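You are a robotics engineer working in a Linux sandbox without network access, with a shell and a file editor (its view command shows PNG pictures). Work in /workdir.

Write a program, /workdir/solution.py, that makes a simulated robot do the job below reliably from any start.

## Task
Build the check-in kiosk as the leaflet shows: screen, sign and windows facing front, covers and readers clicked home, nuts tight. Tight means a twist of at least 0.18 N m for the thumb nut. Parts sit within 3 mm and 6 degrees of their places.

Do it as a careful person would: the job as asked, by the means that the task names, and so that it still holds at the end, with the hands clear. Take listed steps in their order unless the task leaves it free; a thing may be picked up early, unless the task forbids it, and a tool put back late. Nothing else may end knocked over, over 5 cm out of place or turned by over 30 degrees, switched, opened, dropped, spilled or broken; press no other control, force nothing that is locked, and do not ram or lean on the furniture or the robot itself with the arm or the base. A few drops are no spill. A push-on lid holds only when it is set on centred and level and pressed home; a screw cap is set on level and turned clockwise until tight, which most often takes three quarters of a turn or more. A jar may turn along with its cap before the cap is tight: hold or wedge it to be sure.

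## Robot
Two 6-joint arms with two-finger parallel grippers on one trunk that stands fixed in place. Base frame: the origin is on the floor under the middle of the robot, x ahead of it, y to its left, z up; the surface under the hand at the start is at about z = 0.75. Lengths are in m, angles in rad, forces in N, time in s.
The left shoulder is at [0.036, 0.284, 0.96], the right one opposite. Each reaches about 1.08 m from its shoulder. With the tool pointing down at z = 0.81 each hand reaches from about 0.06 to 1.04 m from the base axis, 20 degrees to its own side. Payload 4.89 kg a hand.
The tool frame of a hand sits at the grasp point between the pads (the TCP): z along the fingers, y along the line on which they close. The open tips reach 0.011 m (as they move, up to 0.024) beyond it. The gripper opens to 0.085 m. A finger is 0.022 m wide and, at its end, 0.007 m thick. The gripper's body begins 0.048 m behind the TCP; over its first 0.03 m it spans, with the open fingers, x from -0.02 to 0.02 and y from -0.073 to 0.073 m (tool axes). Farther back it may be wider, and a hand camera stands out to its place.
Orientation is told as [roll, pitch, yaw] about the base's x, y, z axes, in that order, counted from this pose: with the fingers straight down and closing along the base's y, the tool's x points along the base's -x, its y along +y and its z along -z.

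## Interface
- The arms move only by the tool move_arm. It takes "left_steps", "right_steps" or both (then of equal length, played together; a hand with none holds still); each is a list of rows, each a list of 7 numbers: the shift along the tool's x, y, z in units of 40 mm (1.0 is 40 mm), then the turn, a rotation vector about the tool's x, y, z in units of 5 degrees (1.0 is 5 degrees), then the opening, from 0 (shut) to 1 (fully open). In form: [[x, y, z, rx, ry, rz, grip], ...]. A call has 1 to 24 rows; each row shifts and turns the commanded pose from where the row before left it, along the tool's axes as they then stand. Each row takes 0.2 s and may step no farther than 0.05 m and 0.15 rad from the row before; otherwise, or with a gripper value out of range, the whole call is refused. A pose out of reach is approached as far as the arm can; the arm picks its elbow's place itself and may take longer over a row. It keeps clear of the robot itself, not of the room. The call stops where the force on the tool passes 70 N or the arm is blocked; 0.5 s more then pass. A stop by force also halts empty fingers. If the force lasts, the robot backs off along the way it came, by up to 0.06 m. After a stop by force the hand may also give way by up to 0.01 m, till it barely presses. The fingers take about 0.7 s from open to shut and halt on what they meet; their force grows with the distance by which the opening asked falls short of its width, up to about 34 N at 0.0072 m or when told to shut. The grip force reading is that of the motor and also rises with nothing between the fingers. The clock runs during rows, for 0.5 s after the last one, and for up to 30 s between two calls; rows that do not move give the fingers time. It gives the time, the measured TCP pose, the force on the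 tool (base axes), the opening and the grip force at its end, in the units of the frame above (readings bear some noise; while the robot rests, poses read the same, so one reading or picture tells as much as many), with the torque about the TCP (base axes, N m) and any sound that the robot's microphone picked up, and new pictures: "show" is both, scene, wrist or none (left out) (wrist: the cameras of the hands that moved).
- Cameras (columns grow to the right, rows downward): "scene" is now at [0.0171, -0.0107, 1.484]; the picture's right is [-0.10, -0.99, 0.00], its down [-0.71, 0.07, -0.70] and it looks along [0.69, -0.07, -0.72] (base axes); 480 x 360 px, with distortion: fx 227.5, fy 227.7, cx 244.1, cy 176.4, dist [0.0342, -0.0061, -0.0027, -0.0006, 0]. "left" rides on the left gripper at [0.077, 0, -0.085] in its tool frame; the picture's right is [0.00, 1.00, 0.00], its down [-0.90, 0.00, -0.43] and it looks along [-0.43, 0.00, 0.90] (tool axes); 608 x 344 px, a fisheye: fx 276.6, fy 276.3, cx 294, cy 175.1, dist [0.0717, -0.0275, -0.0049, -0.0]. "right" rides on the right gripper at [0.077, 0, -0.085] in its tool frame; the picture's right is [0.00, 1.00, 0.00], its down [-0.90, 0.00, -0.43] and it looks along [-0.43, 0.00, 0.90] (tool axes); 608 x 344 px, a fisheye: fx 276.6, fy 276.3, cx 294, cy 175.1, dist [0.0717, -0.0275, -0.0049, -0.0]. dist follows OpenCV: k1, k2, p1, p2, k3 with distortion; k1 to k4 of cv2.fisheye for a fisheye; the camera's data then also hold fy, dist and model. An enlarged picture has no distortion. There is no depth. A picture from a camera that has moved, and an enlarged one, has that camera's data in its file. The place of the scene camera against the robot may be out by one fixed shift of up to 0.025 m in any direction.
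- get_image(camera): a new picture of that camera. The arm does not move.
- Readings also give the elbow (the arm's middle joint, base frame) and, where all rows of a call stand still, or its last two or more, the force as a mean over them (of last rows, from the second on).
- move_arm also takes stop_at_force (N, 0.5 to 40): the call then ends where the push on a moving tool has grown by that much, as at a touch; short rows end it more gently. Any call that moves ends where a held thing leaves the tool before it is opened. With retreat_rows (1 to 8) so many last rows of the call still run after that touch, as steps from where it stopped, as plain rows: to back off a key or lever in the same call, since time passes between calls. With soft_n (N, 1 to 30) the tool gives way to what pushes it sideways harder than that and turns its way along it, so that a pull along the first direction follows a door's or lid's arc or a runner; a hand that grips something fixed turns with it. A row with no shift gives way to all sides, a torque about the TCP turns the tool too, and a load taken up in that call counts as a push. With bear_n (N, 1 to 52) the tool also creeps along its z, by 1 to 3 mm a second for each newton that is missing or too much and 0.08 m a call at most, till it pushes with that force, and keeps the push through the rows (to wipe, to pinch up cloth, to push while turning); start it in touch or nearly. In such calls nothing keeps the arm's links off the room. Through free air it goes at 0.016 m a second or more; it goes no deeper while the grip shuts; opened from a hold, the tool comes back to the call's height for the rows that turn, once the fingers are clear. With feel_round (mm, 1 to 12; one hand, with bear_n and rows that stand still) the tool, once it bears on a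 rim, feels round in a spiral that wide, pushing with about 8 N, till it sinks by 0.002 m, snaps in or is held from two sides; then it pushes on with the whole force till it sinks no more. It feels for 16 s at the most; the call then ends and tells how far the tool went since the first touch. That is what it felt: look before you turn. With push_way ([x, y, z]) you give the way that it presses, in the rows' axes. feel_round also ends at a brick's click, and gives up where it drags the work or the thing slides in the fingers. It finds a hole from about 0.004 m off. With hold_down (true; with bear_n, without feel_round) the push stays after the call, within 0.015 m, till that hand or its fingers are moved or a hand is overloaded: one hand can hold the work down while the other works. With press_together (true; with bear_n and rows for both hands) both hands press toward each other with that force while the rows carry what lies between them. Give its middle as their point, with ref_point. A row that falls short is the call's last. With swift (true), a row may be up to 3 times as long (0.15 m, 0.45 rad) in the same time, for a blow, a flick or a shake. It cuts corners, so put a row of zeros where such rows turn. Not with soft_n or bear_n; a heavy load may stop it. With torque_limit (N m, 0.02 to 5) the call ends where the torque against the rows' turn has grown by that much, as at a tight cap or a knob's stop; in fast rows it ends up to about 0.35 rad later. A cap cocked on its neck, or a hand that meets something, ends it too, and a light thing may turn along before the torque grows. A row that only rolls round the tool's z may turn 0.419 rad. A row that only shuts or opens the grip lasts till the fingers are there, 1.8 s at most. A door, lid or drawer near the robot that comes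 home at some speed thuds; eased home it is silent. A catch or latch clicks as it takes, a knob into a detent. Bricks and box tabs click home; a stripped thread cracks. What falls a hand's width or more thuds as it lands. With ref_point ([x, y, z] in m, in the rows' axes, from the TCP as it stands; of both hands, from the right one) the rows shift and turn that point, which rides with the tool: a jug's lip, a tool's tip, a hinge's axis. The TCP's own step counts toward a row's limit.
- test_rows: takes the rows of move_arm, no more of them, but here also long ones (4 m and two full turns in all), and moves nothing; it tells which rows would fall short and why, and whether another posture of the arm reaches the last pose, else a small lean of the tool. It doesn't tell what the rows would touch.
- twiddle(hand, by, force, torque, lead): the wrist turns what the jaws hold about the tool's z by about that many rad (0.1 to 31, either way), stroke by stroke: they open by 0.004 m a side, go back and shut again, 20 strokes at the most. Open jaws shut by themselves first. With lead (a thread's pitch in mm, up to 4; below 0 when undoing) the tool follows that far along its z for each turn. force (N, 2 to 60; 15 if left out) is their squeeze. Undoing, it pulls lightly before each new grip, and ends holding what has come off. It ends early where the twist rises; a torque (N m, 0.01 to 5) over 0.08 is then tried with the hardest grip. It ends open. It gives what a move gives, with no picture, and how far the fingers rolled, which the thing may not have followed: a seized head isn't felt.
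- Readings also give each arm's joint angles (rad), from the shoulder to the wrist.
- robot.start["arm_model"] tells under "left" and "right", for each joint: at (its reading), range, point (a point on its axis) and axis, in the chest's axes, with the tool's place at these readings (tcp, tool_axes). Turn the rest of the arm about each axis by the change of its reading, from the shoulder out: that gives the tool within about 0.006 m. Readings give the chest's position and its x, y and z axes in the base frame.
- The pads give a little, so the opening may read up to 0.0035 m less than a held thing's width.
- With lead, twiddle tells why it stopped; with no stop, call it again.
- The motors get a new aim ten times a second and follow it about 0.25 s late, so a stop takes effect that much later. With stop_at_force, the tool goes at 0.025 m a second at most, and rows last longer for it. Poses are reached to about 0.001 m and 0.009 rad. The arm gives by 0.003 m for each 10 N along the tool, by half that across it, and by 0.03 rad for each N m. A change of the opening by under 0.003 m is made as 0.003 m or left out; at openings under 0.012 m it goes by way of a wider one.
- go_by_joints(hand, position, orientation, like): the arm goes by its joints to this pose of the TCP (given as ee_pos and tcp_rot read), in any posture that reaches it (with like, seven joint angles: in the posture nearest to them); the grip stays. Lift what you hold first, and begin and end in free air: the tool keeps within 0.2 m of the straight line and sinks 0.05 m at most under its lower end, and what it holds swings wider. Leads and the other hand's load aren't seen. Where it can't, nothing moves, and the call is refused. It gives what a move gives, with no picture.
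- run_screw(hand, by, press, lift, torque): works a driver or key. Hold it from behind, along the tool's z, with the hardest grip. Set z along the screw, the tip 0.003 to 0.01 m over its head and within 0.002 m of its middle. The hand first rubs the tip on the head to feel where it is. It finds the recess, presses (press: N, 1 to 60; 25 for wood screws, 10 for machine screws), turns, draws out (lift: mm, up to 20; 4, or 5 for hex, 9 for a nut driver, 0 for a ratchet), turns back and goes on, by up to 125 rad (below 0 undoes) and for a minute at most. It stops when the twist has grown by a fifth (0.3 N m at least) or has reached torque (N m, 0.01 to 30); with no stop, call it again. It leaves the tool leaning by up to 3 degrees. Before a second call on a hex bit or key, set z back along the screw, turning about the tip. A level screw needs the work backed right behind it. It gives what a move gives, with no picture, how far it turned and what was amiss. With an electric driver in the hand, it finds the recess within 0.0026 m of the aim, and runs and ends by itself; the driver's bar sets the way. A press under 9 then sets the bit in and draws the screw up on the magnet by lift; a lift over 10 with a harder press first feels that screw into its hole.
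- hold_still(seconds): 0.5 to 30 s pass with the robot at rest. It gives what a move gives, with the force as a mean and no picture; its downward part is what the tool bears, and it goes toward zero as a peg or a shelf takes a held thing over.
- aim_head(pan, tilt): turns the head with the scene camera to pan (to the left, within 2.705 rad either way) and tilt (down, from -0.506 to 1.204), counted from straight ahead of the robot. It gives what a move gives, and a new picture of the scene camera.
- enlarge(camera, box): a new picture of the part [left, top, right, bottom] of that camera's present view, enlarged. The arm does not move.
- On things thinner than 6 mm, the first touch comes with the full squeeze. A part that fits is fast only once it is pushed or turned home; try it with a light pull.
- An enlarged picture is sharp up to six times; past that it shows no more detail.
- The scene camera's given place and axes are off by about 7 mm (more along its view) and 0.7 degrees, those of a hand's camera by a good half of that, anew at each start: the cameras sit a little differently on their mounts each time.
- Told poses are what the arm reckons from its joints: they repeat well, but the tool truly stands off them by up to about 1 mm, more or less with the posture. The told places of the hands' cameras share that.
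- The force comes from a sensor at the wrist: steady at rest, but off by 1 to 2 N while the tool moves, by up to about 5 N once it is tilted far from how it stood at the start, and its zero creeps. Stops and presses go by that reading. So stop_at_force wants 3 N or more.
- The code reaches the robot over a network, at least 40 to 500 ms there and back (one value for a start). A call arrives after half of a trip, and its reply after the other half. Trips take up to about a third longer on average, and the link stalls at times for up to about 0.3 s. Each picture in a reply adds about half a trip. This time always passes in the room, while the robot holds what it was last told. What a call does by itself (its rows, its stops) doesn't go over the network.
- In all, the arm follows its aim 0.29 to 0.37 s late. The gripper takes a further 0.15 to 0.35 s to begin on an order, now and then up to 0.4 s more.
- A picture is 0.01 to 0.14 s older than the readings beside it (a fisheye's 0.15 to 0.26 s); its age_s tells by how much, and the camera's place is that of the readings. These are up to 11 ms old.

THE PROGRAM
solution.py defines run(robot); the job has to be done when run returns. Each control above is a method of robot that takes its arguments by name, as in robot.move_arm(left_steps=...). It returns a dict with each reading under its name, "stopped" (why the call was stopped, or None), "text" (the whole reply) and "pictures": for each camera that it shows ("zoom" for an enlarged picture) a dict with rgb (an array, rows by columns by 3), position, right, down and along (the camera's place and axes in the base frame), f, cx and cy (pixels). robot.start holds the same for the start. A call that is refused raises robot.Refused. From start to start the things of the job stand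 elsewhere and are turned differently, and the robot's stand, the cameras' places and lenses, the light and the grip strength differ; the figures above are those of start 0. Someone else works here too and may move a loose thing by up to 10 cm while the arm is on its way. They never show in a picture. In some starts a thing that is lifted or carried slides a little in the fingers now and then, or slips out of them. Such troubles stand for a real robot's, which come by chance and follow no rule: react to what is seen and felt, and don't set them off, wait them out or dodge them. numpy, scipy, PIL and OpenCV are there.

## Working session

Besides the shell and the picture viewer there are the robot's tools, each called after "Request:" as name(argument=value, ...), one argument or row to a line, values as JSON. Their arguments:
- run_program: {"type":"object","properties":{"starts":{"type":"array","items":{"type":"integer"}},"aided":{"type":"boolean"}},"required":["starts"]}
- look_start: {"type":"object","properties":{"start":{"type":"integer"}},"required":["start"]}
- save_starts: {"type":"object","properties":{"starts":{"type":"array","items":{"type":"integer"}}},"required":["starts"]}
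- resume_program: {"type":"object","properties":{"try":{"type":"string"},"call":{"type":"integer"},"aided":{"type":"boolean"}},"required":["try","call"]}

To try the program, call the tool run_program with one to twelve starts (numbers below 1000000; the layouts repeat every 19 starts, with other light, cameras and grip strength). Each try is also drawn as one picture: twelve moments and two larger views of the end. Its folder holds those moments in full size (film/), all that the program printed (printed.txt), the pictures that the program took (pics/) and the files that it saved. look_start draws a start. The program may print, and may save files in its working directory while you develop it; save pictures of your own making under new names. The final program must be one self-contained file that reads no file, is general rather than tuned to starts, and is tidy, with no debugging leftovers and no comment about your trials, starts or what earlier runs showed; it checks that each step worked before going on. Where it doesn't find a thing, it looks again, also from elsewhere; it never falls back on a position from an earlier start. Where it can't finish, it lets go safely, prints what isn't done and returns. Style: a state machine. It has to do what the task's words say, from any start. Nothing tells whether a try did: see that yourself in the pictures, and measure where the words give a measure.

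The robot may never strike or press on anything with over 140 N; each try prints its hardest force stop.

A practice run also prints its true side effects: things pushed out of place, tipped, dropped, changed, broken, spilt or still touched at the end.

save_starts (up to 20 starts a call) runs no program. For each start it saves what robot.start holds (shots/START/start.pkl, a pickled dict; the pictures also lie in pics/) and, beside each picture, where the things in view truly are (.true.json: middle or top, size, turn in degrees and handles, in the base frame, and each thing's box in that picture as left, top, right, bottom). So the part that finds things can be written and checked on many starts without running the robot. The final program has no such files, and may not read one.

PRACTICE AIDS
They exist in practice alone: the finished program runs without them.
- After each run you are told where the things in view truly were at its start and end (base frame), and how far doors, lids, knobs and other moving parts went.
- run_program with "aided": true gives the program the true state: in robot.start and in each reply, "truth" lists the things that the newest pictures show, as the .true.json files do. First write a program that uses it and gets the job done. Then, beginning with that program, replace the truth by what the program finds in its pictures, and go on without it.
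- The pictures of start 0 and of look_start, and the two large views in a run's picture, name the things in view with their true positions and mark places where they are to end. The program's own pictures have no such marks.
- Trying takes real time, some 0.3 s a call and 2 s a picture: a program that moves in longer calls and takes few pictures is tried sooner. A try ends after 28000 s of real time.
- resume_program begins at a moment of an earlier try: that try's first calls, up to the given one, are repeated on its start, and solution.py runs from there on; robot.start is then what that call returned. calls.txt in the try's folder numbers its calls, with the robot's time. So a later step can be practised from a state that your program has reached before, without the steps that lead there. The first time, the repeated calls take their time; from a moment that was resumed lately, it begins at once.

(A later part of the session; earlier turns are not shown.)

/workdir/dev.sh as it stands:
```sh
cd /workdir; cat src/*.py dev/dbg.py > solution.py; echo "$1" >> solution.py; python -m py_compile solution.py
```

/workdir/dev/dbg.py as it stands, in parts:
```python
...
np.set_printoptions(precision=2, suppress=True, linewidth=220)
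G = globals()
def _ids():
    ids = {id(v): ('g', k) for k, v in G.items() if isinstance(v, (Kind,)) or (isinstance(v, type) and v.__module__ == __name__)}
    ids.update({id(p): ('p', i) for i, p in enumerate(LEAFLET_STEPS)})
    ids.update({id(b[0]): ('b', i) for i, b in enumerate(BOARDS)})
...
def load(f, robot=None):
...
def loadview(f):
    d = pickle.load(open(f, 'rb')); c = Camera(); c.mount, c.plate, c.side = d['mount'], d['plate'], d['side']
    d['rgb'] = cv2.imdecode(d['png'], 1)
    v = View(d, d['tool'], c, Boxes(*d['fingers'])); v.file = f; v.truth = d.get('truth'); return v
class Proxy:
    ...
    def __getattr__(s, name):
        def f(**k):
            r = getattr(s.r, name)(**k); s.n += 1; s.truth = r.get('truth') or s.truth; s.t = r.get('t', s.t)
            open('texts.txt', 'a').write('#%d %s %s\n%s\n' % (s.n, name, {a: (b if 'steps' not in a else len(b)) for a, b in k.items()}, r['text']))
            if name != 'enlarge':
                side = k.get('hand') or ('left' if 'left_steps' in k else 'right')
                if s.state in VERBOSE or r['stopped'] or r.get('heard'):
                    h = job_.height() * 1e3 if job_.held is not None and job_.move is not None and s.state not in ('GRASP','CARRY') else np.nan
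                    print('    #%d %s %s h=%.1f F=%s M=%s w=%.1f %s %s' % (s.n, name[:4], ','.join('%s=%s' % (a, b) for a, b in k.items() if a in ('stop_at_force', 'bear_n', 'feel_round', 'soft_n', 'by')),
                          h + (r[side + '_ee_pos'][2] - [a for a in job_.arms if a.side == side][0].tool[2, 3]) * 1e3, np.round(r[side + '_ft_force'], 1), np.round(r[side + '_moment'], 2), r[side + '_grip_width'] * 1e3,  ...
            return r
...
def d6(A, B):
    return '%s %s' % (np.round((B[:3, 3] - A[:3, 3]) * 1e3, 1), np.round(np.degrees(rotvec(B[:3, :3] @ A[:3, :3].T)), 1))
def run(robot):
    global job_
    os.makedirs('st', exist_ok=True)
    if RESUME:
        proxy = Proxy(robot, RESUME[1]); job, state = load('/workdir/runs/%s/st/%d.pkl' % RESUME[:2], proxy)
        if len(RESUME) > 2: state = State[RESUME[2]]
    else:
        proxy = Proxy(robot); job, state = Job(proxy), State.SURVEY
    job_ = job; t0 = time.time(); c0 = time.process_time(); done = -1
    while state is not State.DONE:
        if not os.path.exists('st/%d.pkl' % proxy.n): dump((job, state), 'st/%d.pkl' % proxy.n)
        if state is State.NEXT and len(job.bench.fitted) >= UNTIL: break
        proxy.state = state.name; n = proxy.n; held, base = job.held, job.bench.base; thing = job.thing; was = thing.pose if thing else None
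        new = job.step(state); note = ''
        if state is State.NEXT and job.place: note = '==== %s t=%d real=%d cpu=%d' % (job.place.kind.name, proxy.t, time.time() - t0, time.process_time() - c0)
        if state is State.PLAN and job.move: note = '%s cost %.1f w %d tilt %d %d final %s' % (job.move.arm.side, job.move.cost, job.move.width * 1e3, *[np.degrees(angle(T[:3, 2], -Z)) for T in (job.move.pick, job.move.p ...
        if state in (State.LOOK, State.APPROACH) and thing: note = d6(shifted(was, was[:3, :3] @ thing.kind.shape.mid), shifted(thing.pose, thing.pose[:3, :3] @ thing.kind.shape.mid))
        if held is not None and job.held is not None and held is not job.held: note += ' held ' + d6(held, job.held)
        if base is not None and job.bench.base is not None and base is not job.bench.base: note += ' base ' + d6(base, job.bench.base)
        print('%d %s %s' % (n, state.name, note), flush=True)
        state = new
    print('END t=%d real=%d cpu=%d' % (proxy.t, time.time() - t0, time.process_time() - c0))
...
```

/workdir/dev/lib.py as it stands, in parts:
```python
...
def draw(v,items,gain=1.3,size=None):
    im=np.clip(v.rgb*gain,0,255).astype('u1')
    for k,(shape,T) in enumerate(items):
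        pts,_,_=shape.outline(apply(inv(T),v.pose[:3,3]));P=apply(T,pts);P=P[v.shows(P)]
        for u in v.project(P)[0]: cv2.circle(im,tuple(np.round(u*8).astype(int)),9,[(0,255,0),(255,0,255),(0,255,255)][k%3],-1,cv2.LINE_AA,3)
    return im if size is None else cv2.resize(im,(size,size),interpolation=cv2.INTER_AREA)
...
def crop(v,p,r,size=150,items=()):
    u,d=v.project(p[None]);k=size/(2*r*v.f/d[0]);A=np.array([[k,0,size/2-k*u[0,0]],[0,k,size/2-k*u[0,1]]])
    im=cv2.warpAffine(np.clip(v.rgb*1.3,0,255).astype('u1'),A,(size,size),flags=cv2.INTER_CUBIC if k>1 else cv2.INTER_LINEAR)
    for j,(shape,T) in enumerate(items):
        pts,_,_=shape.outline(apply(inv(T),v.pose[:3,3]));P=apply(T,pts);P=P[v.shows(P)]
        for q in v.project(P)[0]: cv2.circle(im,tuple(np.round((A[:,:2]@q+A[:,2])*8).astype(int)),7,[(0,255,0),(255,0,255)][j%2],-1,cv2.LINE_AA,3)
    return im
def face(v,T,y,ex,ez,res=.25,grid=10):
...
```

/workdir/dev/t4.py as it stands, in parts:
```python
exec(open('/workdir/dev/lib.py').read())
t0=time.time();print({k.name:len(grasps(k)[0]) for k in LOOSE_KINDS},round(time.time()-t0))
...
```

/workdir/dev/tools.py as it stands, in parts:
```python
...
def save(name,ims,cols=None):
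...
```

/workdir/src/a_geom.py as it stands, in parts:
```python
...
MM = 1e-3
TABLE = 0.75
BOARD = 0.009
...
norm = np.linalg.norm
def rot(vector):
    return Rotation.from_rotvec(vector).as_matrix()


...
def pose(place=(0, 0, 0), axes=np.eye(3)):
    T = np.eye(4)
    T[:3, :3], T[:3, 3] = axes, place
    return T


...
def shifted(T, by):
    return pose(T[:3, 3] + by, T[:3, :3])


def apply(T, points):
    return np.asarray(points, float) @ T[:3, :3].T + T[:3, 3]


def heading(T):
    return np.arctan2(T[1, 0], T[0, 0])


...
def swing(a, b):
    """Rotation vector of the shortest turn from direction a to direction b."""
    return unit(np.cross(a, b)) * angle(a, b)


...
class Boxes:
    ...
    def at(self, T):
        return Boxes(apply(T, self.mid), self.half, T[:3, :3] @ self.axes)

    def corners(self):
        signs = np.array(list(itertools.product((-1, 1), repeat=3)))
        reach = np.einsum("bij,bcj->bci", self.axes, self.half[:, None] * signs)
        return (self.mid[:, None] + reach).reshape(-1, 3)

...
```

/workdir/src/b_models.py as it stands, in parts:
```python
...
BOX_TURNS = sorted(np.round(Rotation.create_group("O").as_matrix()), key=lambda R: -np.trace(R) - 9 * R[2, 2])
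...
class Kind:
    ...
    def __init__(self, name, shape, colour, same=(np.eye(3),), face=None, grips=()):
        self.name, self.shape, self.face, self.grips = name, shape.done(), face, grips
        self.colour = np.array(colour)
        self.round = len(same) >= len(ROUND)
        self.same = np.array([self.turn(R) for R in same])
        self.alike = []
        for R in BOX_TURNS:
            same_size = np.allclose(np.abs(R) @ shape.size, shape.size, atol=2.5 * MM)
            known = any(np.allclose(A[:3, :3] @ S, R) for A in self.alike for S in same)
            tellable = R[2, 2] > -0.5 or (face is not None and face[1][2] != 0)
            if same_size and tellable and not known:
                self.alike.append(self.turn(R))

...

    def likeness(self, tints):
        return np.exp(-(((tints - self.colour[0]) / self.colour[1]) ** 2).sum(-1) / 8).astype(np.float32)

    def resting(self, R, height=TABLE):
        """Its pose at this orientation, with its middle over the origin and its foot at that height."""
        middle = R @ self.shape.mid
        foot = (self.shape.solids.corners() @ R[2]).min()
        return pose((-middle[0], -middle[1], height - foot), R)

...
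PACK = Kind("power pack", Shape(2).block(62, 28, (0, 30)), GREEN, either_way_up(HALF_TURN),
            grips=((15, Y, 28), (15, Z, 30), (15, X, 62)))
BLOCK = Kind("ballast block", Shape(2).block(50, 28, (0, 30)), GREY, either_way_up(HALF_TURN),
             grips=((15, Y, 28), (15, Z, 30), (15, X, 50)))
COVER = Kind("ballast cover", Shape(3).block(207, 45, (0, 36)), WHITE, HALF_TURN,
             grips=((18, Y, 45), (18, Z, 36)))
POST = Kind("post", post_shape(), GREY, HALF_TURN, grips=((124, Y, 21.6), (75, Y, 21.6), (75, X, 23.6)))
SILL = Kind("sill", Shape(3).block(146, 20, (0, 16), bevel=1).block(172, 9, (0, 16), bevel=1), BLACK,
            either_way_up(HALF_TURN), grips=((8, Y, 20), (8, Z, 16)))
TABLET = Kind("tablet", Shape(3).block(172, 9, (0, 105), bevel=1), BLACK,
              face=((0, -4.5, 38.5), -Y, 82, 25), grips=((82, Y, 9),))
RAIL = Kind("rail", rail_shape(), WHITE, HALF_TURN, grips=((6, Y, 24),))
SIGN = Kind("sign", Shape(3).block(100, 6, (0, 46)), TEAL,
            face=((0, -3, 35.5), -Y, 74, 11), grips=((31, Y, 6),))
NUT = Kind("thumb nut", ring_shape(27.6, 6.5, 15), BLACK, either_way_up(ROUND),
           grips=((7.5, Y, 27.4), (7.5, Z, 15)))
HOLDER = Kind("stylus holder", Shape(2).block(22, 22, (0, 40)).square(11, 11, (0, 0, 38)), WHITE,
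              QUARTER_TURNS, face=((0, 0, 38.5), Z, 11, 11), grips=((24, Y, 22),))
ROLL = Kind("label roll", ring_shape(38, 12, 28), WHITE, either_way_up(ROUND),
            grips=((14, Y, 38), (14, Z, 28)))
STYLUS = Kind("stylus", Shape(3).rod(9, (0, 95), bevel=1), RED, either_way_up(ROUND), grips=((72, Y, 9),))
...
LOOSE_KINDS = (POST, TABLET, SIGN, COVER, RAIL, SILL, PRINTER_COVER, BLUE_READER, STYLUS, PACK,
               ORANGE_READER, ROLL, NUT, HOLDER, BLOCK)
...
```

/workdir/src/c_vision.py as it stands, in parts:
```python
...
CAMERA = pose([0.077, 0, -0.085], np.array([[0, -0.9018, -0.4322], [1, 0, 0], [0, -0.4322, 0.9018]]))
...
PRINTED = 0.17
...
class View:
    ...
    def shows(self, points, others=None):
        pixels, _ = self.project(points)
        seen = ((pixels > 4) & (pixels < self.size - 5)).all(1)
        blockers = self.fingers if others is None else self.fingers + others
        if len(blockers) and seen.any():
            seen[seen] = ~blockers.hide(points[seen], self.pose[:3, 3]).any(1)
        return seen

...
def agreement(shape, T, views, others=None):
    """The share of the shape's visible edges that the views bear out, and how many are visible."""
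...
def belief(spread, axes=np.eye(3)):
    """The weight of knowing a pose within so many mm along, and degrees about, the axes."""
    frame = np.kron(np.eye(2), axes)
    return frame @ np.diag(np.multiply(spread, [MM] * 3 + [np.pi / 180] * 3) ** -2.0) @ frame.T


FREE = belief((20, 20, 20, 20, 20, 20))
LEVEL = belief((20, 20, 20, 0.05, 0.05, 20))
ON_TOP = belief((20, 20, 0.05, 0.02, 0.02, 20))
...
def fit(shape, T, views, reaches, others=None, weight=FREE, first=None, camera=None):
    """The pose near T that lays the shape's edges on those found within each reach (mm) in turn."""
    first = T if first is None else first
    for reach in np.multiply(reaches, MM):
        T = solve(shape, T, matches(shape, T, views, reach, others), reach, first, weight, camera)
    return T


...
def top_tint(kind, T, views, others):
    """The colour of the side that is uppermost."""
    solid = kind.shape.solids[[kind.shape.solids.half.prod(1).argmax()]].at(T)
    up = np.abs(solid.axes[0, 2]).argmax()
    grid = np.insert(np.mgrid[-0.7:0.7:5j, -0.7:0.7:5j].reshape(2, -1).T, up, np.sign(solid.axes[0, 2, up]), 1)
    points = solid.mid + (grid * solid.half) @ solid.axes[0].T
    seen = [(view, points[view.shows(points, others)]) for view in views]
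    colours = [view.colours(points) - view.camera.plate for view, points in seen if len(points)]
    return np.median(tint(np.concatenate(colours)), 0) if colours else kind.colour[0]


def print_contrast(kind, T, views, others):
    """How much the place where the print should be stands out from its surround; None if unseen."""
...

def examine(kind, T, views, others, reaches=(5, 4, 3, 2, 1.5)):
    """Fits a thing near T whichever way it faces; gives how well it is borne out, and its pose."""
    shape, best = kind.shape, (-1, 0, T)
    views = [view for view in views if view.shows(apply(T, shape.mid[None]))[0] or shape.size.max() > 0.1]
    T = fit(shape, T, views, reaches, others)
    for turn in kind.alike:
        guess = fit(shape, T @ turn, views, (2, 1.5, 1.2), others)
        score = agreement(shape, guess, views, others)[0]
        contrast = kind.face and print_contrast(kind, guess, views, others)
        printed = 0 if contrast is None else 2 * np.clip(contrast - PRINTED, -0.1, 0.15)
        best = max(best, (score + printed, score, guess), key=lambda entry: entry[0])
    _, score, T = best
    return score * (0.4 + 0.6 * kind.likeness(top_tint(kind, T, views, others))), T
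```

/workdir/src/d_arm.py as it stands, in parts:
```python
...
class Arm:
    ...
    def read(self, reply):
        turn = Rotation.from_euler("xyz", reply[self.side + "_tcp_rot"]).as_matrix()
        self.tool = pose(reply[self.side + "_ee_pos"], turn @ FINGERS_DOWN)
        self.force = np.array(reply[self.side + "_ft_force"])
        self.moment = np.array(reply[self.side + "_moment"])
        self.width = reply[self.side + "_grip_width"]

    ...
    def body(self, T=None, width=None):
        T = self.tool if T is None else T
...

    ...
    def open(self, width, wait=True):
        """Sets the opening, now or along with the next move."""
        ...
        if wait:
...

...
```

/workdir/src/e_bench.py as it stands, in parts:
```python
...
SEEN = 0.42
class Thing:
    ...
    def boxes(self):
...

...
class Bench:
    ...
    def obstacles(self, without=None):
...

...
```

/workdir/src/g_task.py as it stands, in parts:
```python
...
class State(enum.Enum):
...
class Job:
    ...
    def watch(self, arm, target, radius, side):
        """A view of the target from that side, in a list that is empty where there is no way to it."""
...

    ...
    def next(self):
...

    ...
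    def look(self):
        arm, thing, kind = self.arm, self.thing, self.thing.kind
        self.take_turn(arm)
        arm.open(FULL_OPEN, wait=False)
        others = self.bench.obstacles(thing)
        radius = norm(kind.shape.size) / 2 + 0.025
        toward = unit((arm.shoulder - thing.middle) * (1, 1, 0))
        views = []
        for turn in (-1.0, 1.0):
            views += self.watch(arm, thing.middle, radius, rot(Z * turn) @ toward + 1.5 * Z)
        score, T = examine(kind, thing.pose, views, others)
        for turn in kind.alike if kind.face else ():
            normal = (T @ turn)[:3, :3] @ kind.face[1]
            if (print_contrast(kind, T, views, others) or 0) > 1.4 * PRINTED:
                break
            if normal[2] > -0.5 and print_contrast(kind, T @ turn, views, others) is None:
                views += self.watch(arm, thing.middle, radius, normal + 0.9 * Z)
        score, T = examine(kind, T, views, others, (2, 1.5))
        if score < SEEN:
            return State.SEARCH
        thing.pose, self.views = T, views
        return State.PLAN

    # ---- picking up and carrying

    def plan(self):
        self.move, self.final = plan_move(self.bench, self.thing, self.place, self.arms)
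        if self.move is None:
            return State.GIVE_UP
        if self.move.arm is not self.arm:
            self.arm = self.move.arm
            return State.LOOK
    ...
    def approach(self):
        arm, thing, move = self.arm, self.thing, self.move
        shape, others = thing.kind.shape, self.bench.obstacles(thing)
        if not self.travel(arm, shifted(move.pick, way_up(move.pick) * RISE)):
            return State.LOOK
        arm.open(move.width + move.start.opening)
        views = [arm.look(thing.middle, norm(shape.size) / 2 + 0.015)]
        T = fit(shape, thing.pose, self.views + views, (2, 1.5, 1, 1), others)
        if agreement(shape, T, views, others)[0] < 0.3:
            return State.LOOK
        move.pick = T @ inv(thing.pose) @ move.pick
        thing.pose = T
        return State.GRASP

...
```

View /workdir/runs/010_start1/film.png

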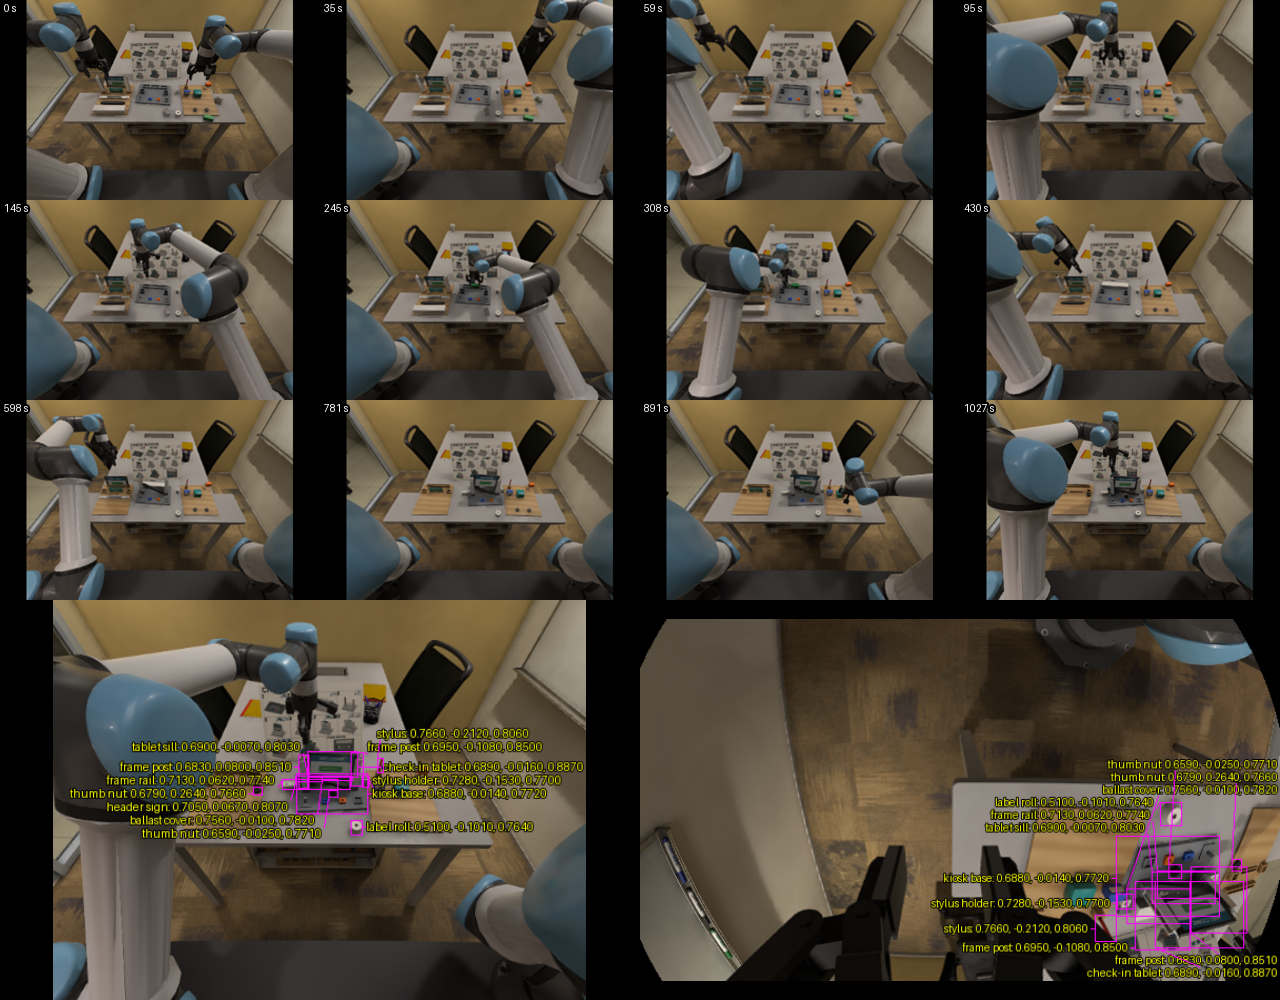

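```bash
cd /workdir && cat > dev/ld.py <<'EOF'
exec(open('/workdir/dev/lib.py').read());exec(open('/workdir/dev/dbg.py').read())
def R_(run): return glob.glob('/workdir/runs/%03d_*'%int(run))[0] if str(run).isdigit() else '/workdir/runs/'+run
def S_(run,n):
    ns=sorted(int(os.path.basename(f)[:-4]) for f in glob.glob(R_(run)+'/st/*.pkl'));return load(R_(run)+'/st/%d.pkl'%min([k for k in ns if k>=n] or [ns[-1]]))
def V_(run,a,b):
    ns=sorted(int(os.path.basename(f)[:-4]) for f in glob.glob(R_(run)+'/vw/*.pkl'));return [loadview(R_(run)+'/vw/%d.pkl'%n) for n in ns if a<=n<=b]
def show(run,a,b,size=500,cols=3,plain=False,gain=1.5):
    ims=[]
    for v in V_(run,a,b):
        n=int(os.path.basename(v.file)[:-4]);job,st=S_(run,n);items=[]
        if job.thing is not None: items.append((job.thing.kind.shape,v.tool@job.held if job.held is not None else job.thing.pose))
        if job.bench.base is not None: items.append((job.bench.kiosk,job.bench.base))
        im=draw(v,[] if plain else items,gain,size);cv2.putText(im,str(n),(5,15),0,.5,(255,255,0));ims.append(im)
    save('a',ims,min(cols,len(ims)))
EOF
cat > show.py <<'EOF'
exec(open('/workdir/dev/ld.py').read())
a=sys.argv[1:];show(a[0],int(a[1]),int(a[2]),*map(int,a[3:]))
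EOF
python show.py 10 253 276 500 3
```

```text
(no output)
```

View /workdir/v/a.png

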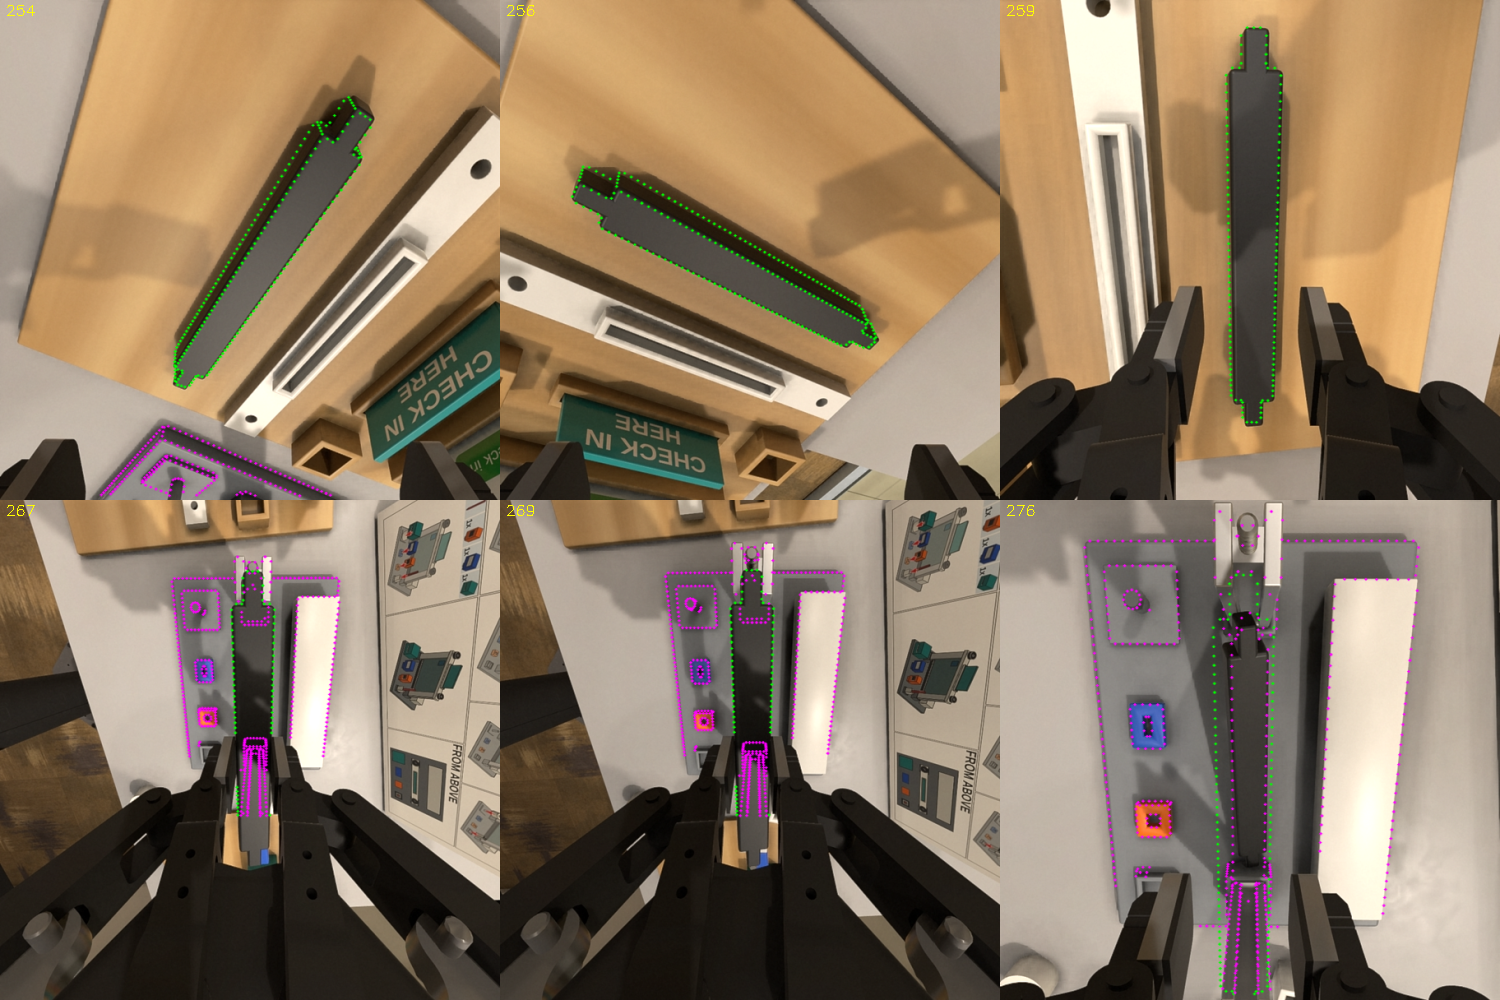

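```bash
cd /workdir && cat > dev/x.py <<'EOF'
exec(open('/workdir/dev/ld.py').read())
ims=[]
for n in (228,252,269,276):
    v=V_(10,n,n)[0];job,st=S_(10,n);B=job.bench.base
    print(n,[(t['name'],t['centre'],t['tilt'],t['size']) for t in v.truth if t['name'] in('frame post','tablet sill','kiosk base')])
    for x in(-.092,.092):
        p=apply(B,(x,0,.164))
        if v.shows(p[None])[0] or n==269:
            ims.append(crop(v,p,.025,350,[(POST.shape,B@pose((x,0,.014)))]+([(SILL.shape,v.tool@job.held)] if n==269 else [])))
save('a',ims,4)
EOF
python dev/x.py; grep -A16 "^#272 " runs/010_start1/texts.txt | grep -E "stopp|left_(ee|tcp|ft|mom)" | cut -c1-400;  grep -E "^stopp" runs/010_start1/texts.txt | head -2 | cut -c1-500
```

```text
228 [('kiosk base', [0.702, 0.069, 0.772], 0, [0.26, 0.2, 0.045]), ('frame post', [0.715, 0.458, 0.845], 0, [0.024, 0.022, 0.172]), ('frame post', [0.71, 0.161, 0.85], 0, [0.024, 0.022, 0.172]), ('tablet sill', [0.6, 0.362, 0.767], 0, [0.172, 0.02, 0.016])]
252 [('kiosk base', [0.702, 0.069, 0.772], 0, [0.26, 0.2, 0.045]), ('frame post', [0.694, -0.022, 0.85], 0, [0.024, 0.022, 0.172]), ('frame post', [0.71, 0.161, 0.85], 0, [0.024, 0.022, 0.172]), ('tablet sill', [0.6, 0.362, 0.767], 0, [0.172, 0.02, 0.016])]
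269 [('kiosk base', [0.702, 0.069, 0.772], 0, [0.26, 0.2, 0.045]), ('frame post', [0.694, -0.022, 0.85], 0, [0.024, 0.022, 0.172]), ('frame post', [0.71, 0.161, 0.85], 0, [0.024, 0.022, 0.172]), ('tablet sill', [0.701, 0.068, 0.931], 8, [0.172, 0.02, 0.016])]
276 [('kiosk base', [0.702, 0.069, 0.772], 0, [0.26, 0.2, 0.045]), ('frame post', [0.695, -0.022, 0.85], 0, [0.024, 0.022, 0.172]), ('frame post', [0.71, 0.162, 0.85], 1, [0.024, 0.022, 0.172]), ('tablet sill', [0.702, 0.073, 0.813], 32, [0.172, 0.02, 0.016])]
left_ee_pos: [0.7018, 0.061, 0.9436]
left_tcp_rot: [-0.007, 0.124, -1.66]
left_ft_force: [0.0, 0.4, -0.5]
left_moment: [-0.06, -0.03, 0.01]
stopped in row 3 (left hand): the force on the tool changed by as much as was asked; the commanded pose now lies on the row's line, as far along as the tool got
stopped in row 20 (left hand): the force on the tool changed by as much as was asked; the commanded pose now lies on the row's line, as far along as the tool got
```

View /workdir/v/a.png

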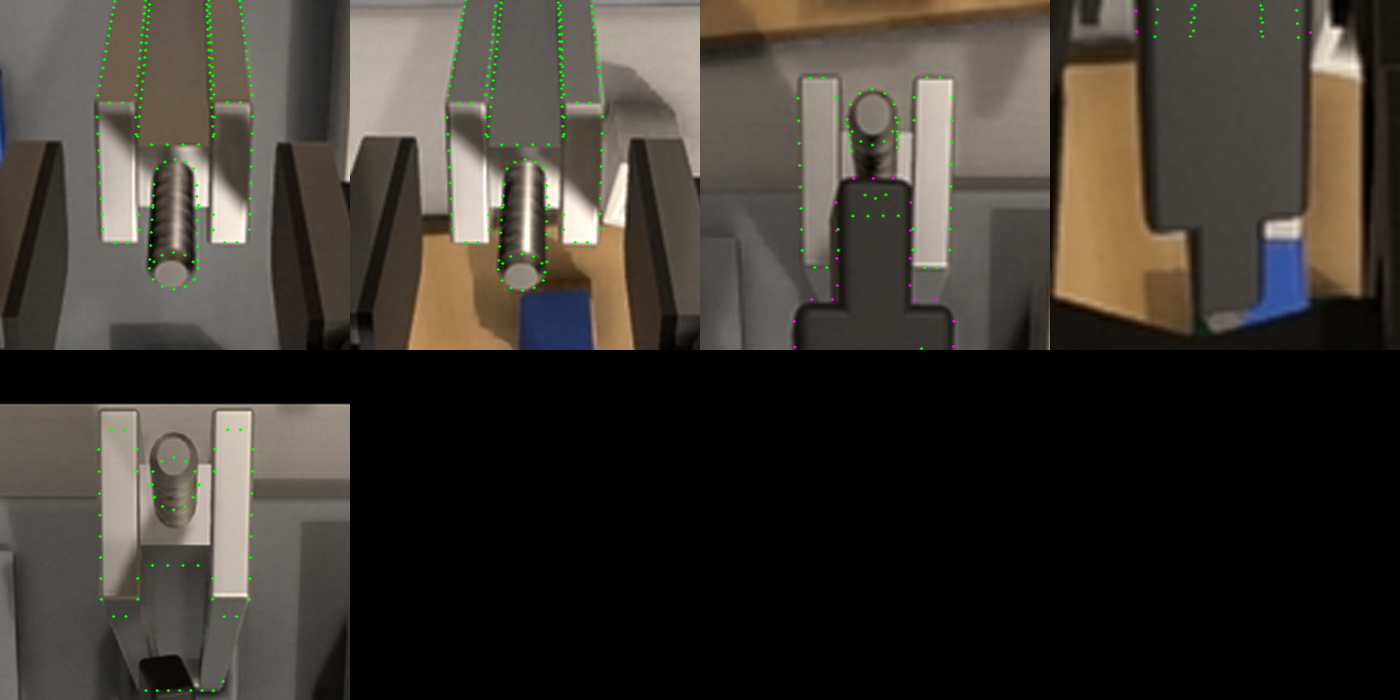

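```bash
cd /workdir && python show.py 10 277 292 420 4; grep -E "^#(318|319|295|296) " -A8 runs/010_start1/texts.txt | grep -E "^#|left_grip_w"; cat > dev/x.py <<'EOF'
exec(open('/workdir/dev/ld.py').read())
job,st=S_(9,102);print(job.bench.base[:3,3]*1e3,[d6(CAMERA,a.camera.mount) for a in job.arms])
for t in job.bench.loose: print(t.kind.name,(t.boxes.corners()[:,2].min()*1e3).round(1),np.degrees(np.arccos(np.abs(t.pose[2,:3]).max())).round(1),end='; ')
EOF
python dev/x.py
```

```text
#295 move_arm {'left_steps': 3}
left_grip_width: 0.0094
#296 move_arm {'left_steps': 8}
left_grip_width: 0.0094
#318 move_arm {'left_steps': 3}
left_grip_width: 0.0242
#319 move_arm {'left_steps': 8}
left_grip_width: 0.0242
[701.46  70.26 750.78] ['[ 5.6  2.6 -1.4] [-0.1 -0.   0.1]', '[-1.3  2.4 -3.7] [ 0.5 -0.1 -0.1]']
post 758.8 0.1; post 758.8 0.2; tablet 758.9 1.0; sign 759.9 1.0; ballast cover 758.7 0.1; rail 758.6 0.5; sill 759.1 1.0; printer cover 759.4 0.3; blue reader 762.9 1.1; stylus 759.6 0.3; power pack 750.7 2.4; orange reader 758.9 1.3; label roll 752.0 0.8; thumb nut 759.7 3.4; thumb nut 759.9 1.1; stylus holder 751.7 6.7; ballast block 749.6 20.7; ballast block 750.3 3.8; 
```

View /workdir/v/a.png

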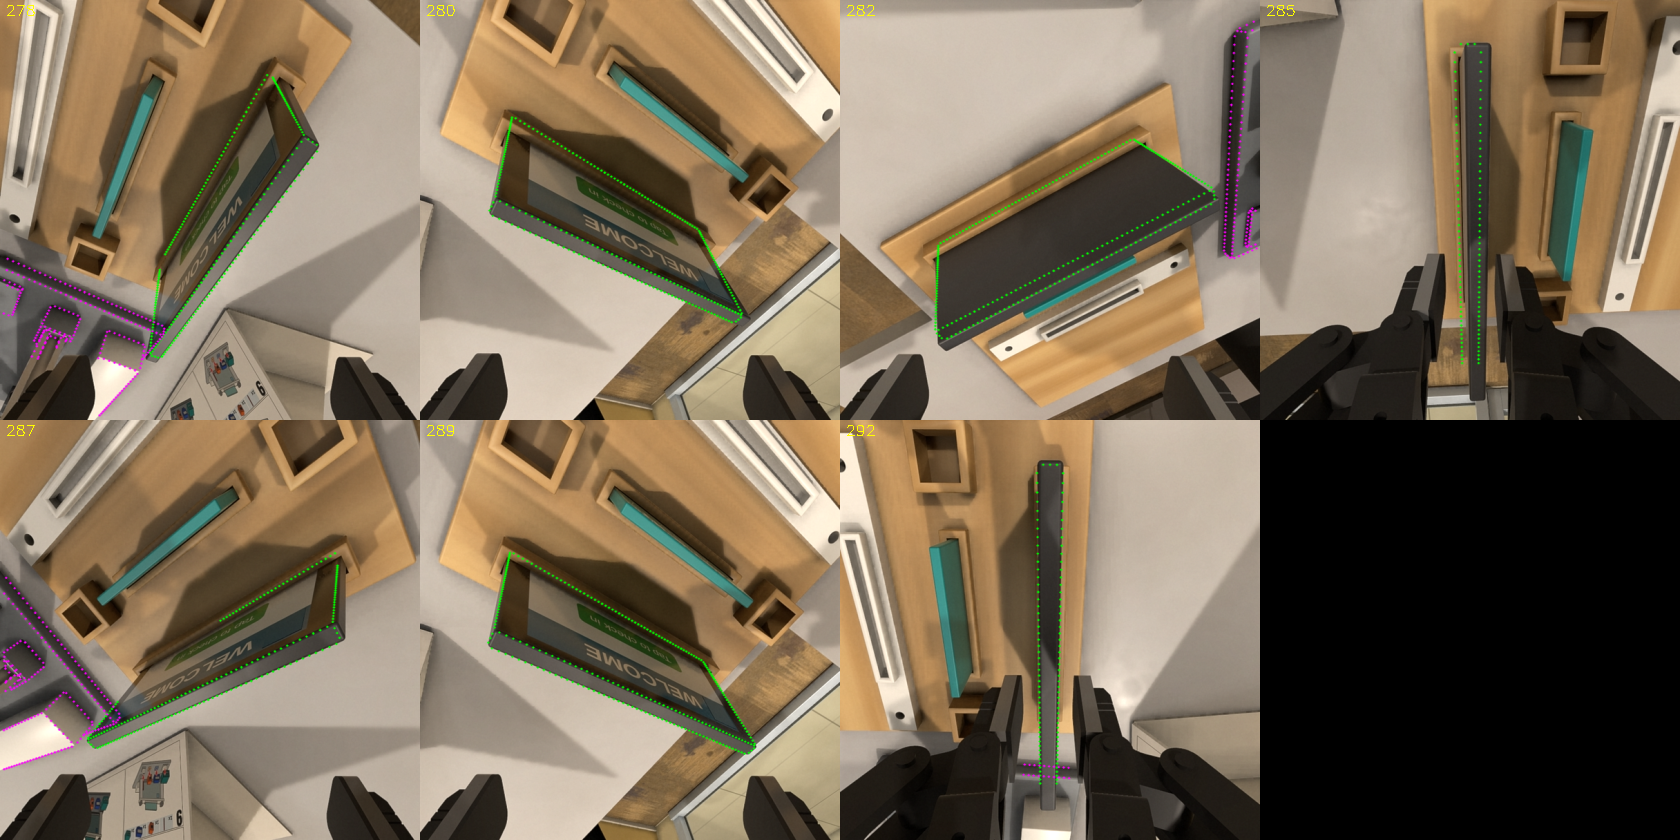

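```bash
cd /workdir && cat >> src/c_vision.py <<'EOF'


def settle(kind, T, views, others):
    """Fits a thing closely: level if that is borne out about as well as any tilt."""
    shape, up = kind.shape, np.abs(T[2, :3]).argmax()
    axes = rot(swing(T[:3, up] * np.sign(T[2, up]), Z)) @ T[:3, :3]
    middle = apply(T, shape.mid)
    level = [shifted(kind.resting(axes, TABLE + height), middle * (1, 1, 0)) for height in (0, BOARD)]
    level.append(pose(middle - axes @ shape.mid, axes))
    fits = []
    for reaches in ((2, 1.5, 1, 1), (5, 3, 2, 1.5, 1)):
        for guess in level:
            if abs(apply(guess, shape.mid)[2] - middle[2]) < 7 * MM:
                fits.append((0.05, fit(shape, guess, views, reaches, others, LEVEL)))
        fits.append((0, fit(shape, T, views, reaches, others)))
    return max(fits, key=lambda entry: entry[0] + agreement(shape, entry[1], views, others)[0])[1]
EOF
python - <<'EOF'
p='/workdir/src/c_vision.py';s=open(p).read()
s=s.replace("LEVEL = belief((20, 20, 20, 0.05, 0.05, 20))","LEVEL = belief((20, 20, 20, 0.05, 0.05, 20))")
open(p,'w').write(s)
EOF
cat >> dev/ld.py <<'EOF'
NAMES={PACK:'power pack',BLOCK:'ballast block',POST:'frame post',SILL:'tablet sill',TABLET:'check-in tablet',RAIL:'frame rail',SIGN:'header sign',ROLL:'label roll',HOLDER:'stylus holder',STYLUS:'stylus',COVER:'ballast cover',NUT:'thumb nut'}
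def err(kind,T,truth):
    m=apply(T,kind.shape.mid);ts=[t for t in truth or [] if t['name']==NAMES.get(kind)];tilt=np.degrees(np.arccos(np.abs(T[2,:3]).max()))
    if not ts: return 'tilt %.1f'%tilt
    t=min(ts,key=lambda t:norm(m-t['centre']));return '%s tilt %.1f/%d yaw %.1f'%(((m-t['centre'])*1e3).round(1),tilt,t['tilt'],(np.degrees(heading(T))-t['yaw']+45)%90-45)
def states(run,name):
    ns=sorted(int(os.path.basename(f)[:-4]) for f in glob.glob(R_(run)+'/st/*.pkl'));L=[l.split() for l in open(R_(run)+'/printed.txt') if l[0].isdigit()]
    return [(int(a[0]),int(b[0])) for a,b in zip(L,L[1:]) if a[1]==name]
EOF
cat > dev/x.py <<'EOF'
exec(open('/workdir/dev/ld.py').read())
for run in (9,10):
  for a,b in states(run,'LOOK'):
    if run==10 and a>310: break
    job,st=S_(run,a)
    if job.thing is None or st is State.NEXT: job.next()
    V=V_(run,a+1,b);th=job.thing;o=job.bench.obstacles(th);t0=time.time()
    T=settle(th.kind,th.pose,V,o);F=fit(th.kind.shape,T,V,(1.5,1,1),o)
    print(a,th.kind.name,err(th.kind,T,V[0].truth),'%.2f'%agreement(th.kind.shape,T,V,o)[0],'| free',err(th.kind,F,V[0].truth),'%.2f'%agreement(th.kind.shape,F,V,o)[0],'%.1fs'%(time.time()-t0),th.kind.face and [[print_contrast(th.kind,T@A,[v],o) for v in V] for A in th.kind.alike])
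EOF
OMP_NUM_THREADS=1 python dev/x.py
```

```text
102 power pack [0.5 0.9 0.2] tilt 0.0/0 yaw -0.3 0.86 | free [0.6 0.8 0.2] tilt 0.8/0 yaw -0.4 0.86 0.3s None
126 ballast block [0.2 1.1 0.2] tilt 0.0/0 yaw -0.4 0.83 | free [0.1 1.1 0.4] tilt 0.7/0 yaw -0.4 0.84 0.3s None
130 ballast block [ 0.7  0.  -0. ] tilt 0.0/0 yaw -0.2 0.75 | free [ 0.5 -0.1  0.1] tilt 0.8/0 yaw -0.4 0.73 0.3s None
154 ballast block [ 0.7  0.2 -0.2] tilt 21.3/22 yaw -0.4 0.80 | free [ 0.7  0.2 -0.1] tilt 21.2/22 yaw -0.4 0.80 0.3s None
180 ballast cover [ 0.7 -0.2 -0. ] tilt 0.0/0 yaw -0.1 0.89 | free [0.7 0.1 0. ] tilt 0.3/0 yaw -0.2 0.89 0.4s None
205 post [ 0.6  0.3 -0.5] tilt 0.0/0 yaw 0.0 0.72 | free [ 0.5  0.4 -0.6] tilt 0.2/0 yaw -0.0 0.71 0.5s None
228 post [-0.2  0.   1.1] tilt 0.0/0 yaw 0.1 0.78 | free [ 0.5  0.  -0.7] tilt 0.4/0 yaw -0.2 0.79 0.3s None
252 sill [ 0.7 -0.4 -1.2] tilt 0.0/0 yaw -0.1 0.70 | free [ 0.9 -0.3 -1. ] tilt 3.6/0 yaw -0.1 0.74 0.4s None
276 tablet [ 0.9 -0.   0.2] tilt 0.0/0 yaw -0.0 0.80 | free [ 0.9 -0.   0.2] tilt 0.0/0 yaw -0.0 0.80 0.6s [[None, None, None], [None, None, np.float64(0.015150362625718115)]]
285 tablet [ 0.7 -0.7 -0.4] tilt 0.0/0 yaw 0.1 0.75 | free [ 0.8 -0.6 -0.2] tilt 0.4/0 yaw 0.1 0.75 0.5s [[None, None], [None, np.float64(0.8124308586120605)]]
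308 rail [ 1.5 -0.5 -1.8] tilt 0.0/0 yaw -0.1 0.82 | free [ 1.8  0.  -2.4] tilt 1.1/0 yaw 0.1 0.81 0.8s None
```

```bash
cd /workdir && python - <<'EOF'
p='src/g_task.py';s=open(p).read()
a=s.index("        for turn in (-1.0, 1.0):");b=s.index("    # ---- picking up")
s=s[:a]+'''        for turn in (-1.2, 1.2):
            views += self.watch(arm, thing.middle, radius, rot(Z * turn) @ toward + 1.4 * Z)
        T = settle(kind, thing.pose, views, others)
        if likelihood(kind, T, views, others) < SEEN:
            return State.SEARCH
        for guess in T @ np.array(kind.alike) if kind.face else ():
            normal = guess[:3, :3] @ kind.face[1]
            if not facing(kind, T, views, others)[1] and normal[2] > -0.5:
                if print_contrast(kind, guess, views, others) is None:
                    views += self.watch(arm, thing.middle, radius, normal + 0.8 * Z)
        thing.pose = settle(kind, facing(kind, T, views, others)[0], views, others)
        self.views = views
        return State.PLAN

'''+s[b:]
s=s.replace('''        T = fit(shape, thing.pose, self.views + views, (2, 1.5, 1, 1), others)
''','''        T = settle(thing.kind, thing.pose, self.views + views, others)
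''')
open(p,'w').write(s)
p='src/c_vision.py';s=open(p).read()
a=s.index("def examine(");b=s.index("def settle(")
s=s[:a]+'''def likelihood(kind, T, views, others):
    """How well edges and colour bear out a thing at this pose, from 0 to 1."""
    return agreement(kind.shape, T, views, others)[0] * (0.4 + 0.6 * kind.likeness(top_tint(kind, T, views, others)))


def facing(kind, T, views, others):
    """The likeliest of the poses that look like T, and whether the print was plainly seen."""
    options = []
    for turn in kind.alike:
        guess = fit(kind.shape, T @ turn, views, (2, 1.5, 1.2), others)
        contrast = kind.face and print_contrast(kind, guess, views, others)
        printed = 0 if contrast is None else 2 * np.clip(contrast - PRINTED, -0.1, 0.15)
        options.append((agreement(kind.shape, guess, views, others)[0] + printed, guess, printed > 0.15))
    return max(options, key=lambda option: option[0])[1:]


def examine(kind, T, views, others):
    """Fits a thing near T whichever way it faces; gives how well it is borne out, and its pose."""
    shape = kind.shape
    views = [view for view in views if view.shows(apply(T, shape.mid[None]))[0] or shape.size.max() > 0.1]
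    T = facing(kind, fit(shape, T, views, (5, 4, 3, 2, 1.5), others), views, others)[0]
    return likelihood(kind, T, views, others), T


'''+s[b:]
open(p,'w').write(s)
p='src/b_models.py';s=open(p).read()
old=s[s.index("        self.same = np.array([self.turn(R)"):s.index("    def likeness")]
s=s.replace(old,'''        self.same = np.array([pose(shape.mid - R @ shape.mid, R) for R in same])
        self.body = shape.solids[[shape.solids.half.prod(1).argmax()]]
        mid, size = (self.body.mid[0], 2 * self.body.half[0]) if face else (shape.mid, shape.size)
        self.alike = []
        for R in BOX_TURNS:
            same_size = np.allclose(np.abs(R) @ size, size, atol=2.5 * MM)
            known = any(np.allclose(A[:3, :3] @ S, R) for A in self.alike for S in same)
            tellable = R[2, 2] > -0.5 or (face is not None and shape.size.max() < 0.06)
            if same_size and tellable and not known:
                self.alike.append(pose(mid - R @ mid, R))

''')
open(p,'w').write(s)
p='src/c_vision.py';s=open(p).read()
s=s.replace("solid = kind.shape.solids[[kind.shape.solids.half.prod(1).argmax()]].at(T)","solid = kind.body.at(T)")
open(p,'w').write(s)
p='dev/dbg.py';s=open(p).read()
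s=s.replace("G = globals()\n","G = globals()\ndef log(*a):\n    print(*a, file=open('log.txt', 'a'))\n")
s=s.replace("print('    #%d","log('    #%d").replace("print('%d %s %s' % (n, state.name, note), flush=True)","log('%d %s %s' % (n, state.name, note))")
s=s.replace("str(r['stopped'] or '')[:90]","str(r['stopped'] or '').replace('the force on the tool changed by as much as was asked; the commanded pose now lies on the row', 'TOUCH')[:60]")
open(p,'w').write(s)
p='dev/ld.py';s=open(p).read()
s=s.replace("open(R_(run)+'/printed.txt')","open(R_(run)+('/log.txt' if os.path.exists(R_(run)+'/log.txt') else '/printed.txt'))")
open(p,'w').write(s)
EOF
python -c "
exec(open('dev/ld.py').read())
print({k.name:len(k.alike) for k in LOOSE_KINDS})"; ./dev.sh 'RESUME=("010_start1",252);UNTIL=10'
```

```text
{'post': 2, 'tablet': 2, 'sign': 2, 'ballast cover': 1, 'rail': 1, 'sill': 1, 'printer cover': 8, 'blue reader': 4, 'stylus': 1, 'power pack': 2, 'orange reader': 8, 'label roll': 1, 'thumb nut': 1, 'stylus holder': 2, 'ballast block': 2}
```

Request:
resume_program(
  try="010_start1",
  call=252,
  aided=true,
)

```text
start 1: the program ran to its end; ended at 844 s after 104 calls; force stops 0; side effects: none; picture: runs/011_start1/film.png
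truly, at the start (base frame, m): kiosk base middle [0.702, 0.069, 0.772], turned -95.0 degrees; ballast block middle [0.523, -0.026, 0.765], turned 16.0 degrees; ballast block middle [0.632, -0.41, 0.769], turned 46.0 degrees; power pack middle [0.478, -0.299, 0.765], turned 73.0 degrees; frame post middle [0.715, 0.458, 0.845], turned -90.0 degrees; frame post middle [0.715, 0.266, 0.845], turned -90.0 degrees; tablet sill middle [0.6, 0.362, 0.767], turned -90.0 degrees; check-in tablet middle [0.78, 0.362, 0.811], turned -90.0 degrees; frame rail middle [0.653, 0.362, 0.769], turned -90.0 degrees; header sign middle [0.715, 0.362, 0.782], turned -90.0 degrees; label roll middle [0.51, -0.101, 0.764], turned -46.0 degrees; stylus holder middle [0.72, -0.113, 0.77], turned -18.0 degrees; stylus middle [0.767, -0.187, 0.806], turned -90.0 degrees; ballast cover middle [0.535, 0.362, 0.777], turned -90.0 degrees; thumb nut middle [0.543, -0.222, 0.766], turned -90.0 degrees; thumb nut middle [0.543, -0.302, 0.766], turned -90.0 degrees
truly, at the end (base frame, m): kiosk base middle [0.702, 0.069, 0.772], turned -95.0 degrees; frame post middle [0.695, -0.022, 0.85], turned 85.0 degrees; frame post middle [0.71, 0.161, 0.85], turned -96.0 degrees; tablet sill middle [0.702, 0.069, 0.8], turned 85.0 degrees; check-in tablet middle [0.702, 0.069, 0.86], turned -95.0 degrees; frame rail middle [0.702, 0.069, 0.924], turned 86.0 degrees; header sign middle [0.715, 0.362, 0.782], turned -90.0 degrees; label roll middle [0.51, -0.101, 0.764], turned -46.0 degrees; stylus holder middle [0.72, -0.113, 0.77], turned -18.0 degrees; stylus middle [0.767, -0.187, 0.806], turned -90.0 degrees; ballast cover middle [0.77, 0.064, 0.782], turned 85.0 degrees; thumb nut middle [0.71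, 0.161, 0.937], turned -50.0 degrees; thumb nut middle [0.543, -0.302, 0.766], turned -90.0 degrees; printer cover middle [0.689, -0.262, 0.779], turned -90.0 degrees; card reader middle [0.689, -0.18, 0.784], turned -90.0 degrees; ticket scanner middle [0.799, -0.369, 0.773], turned 6.0 degrees
END t=843 real=169 cpu=11
```

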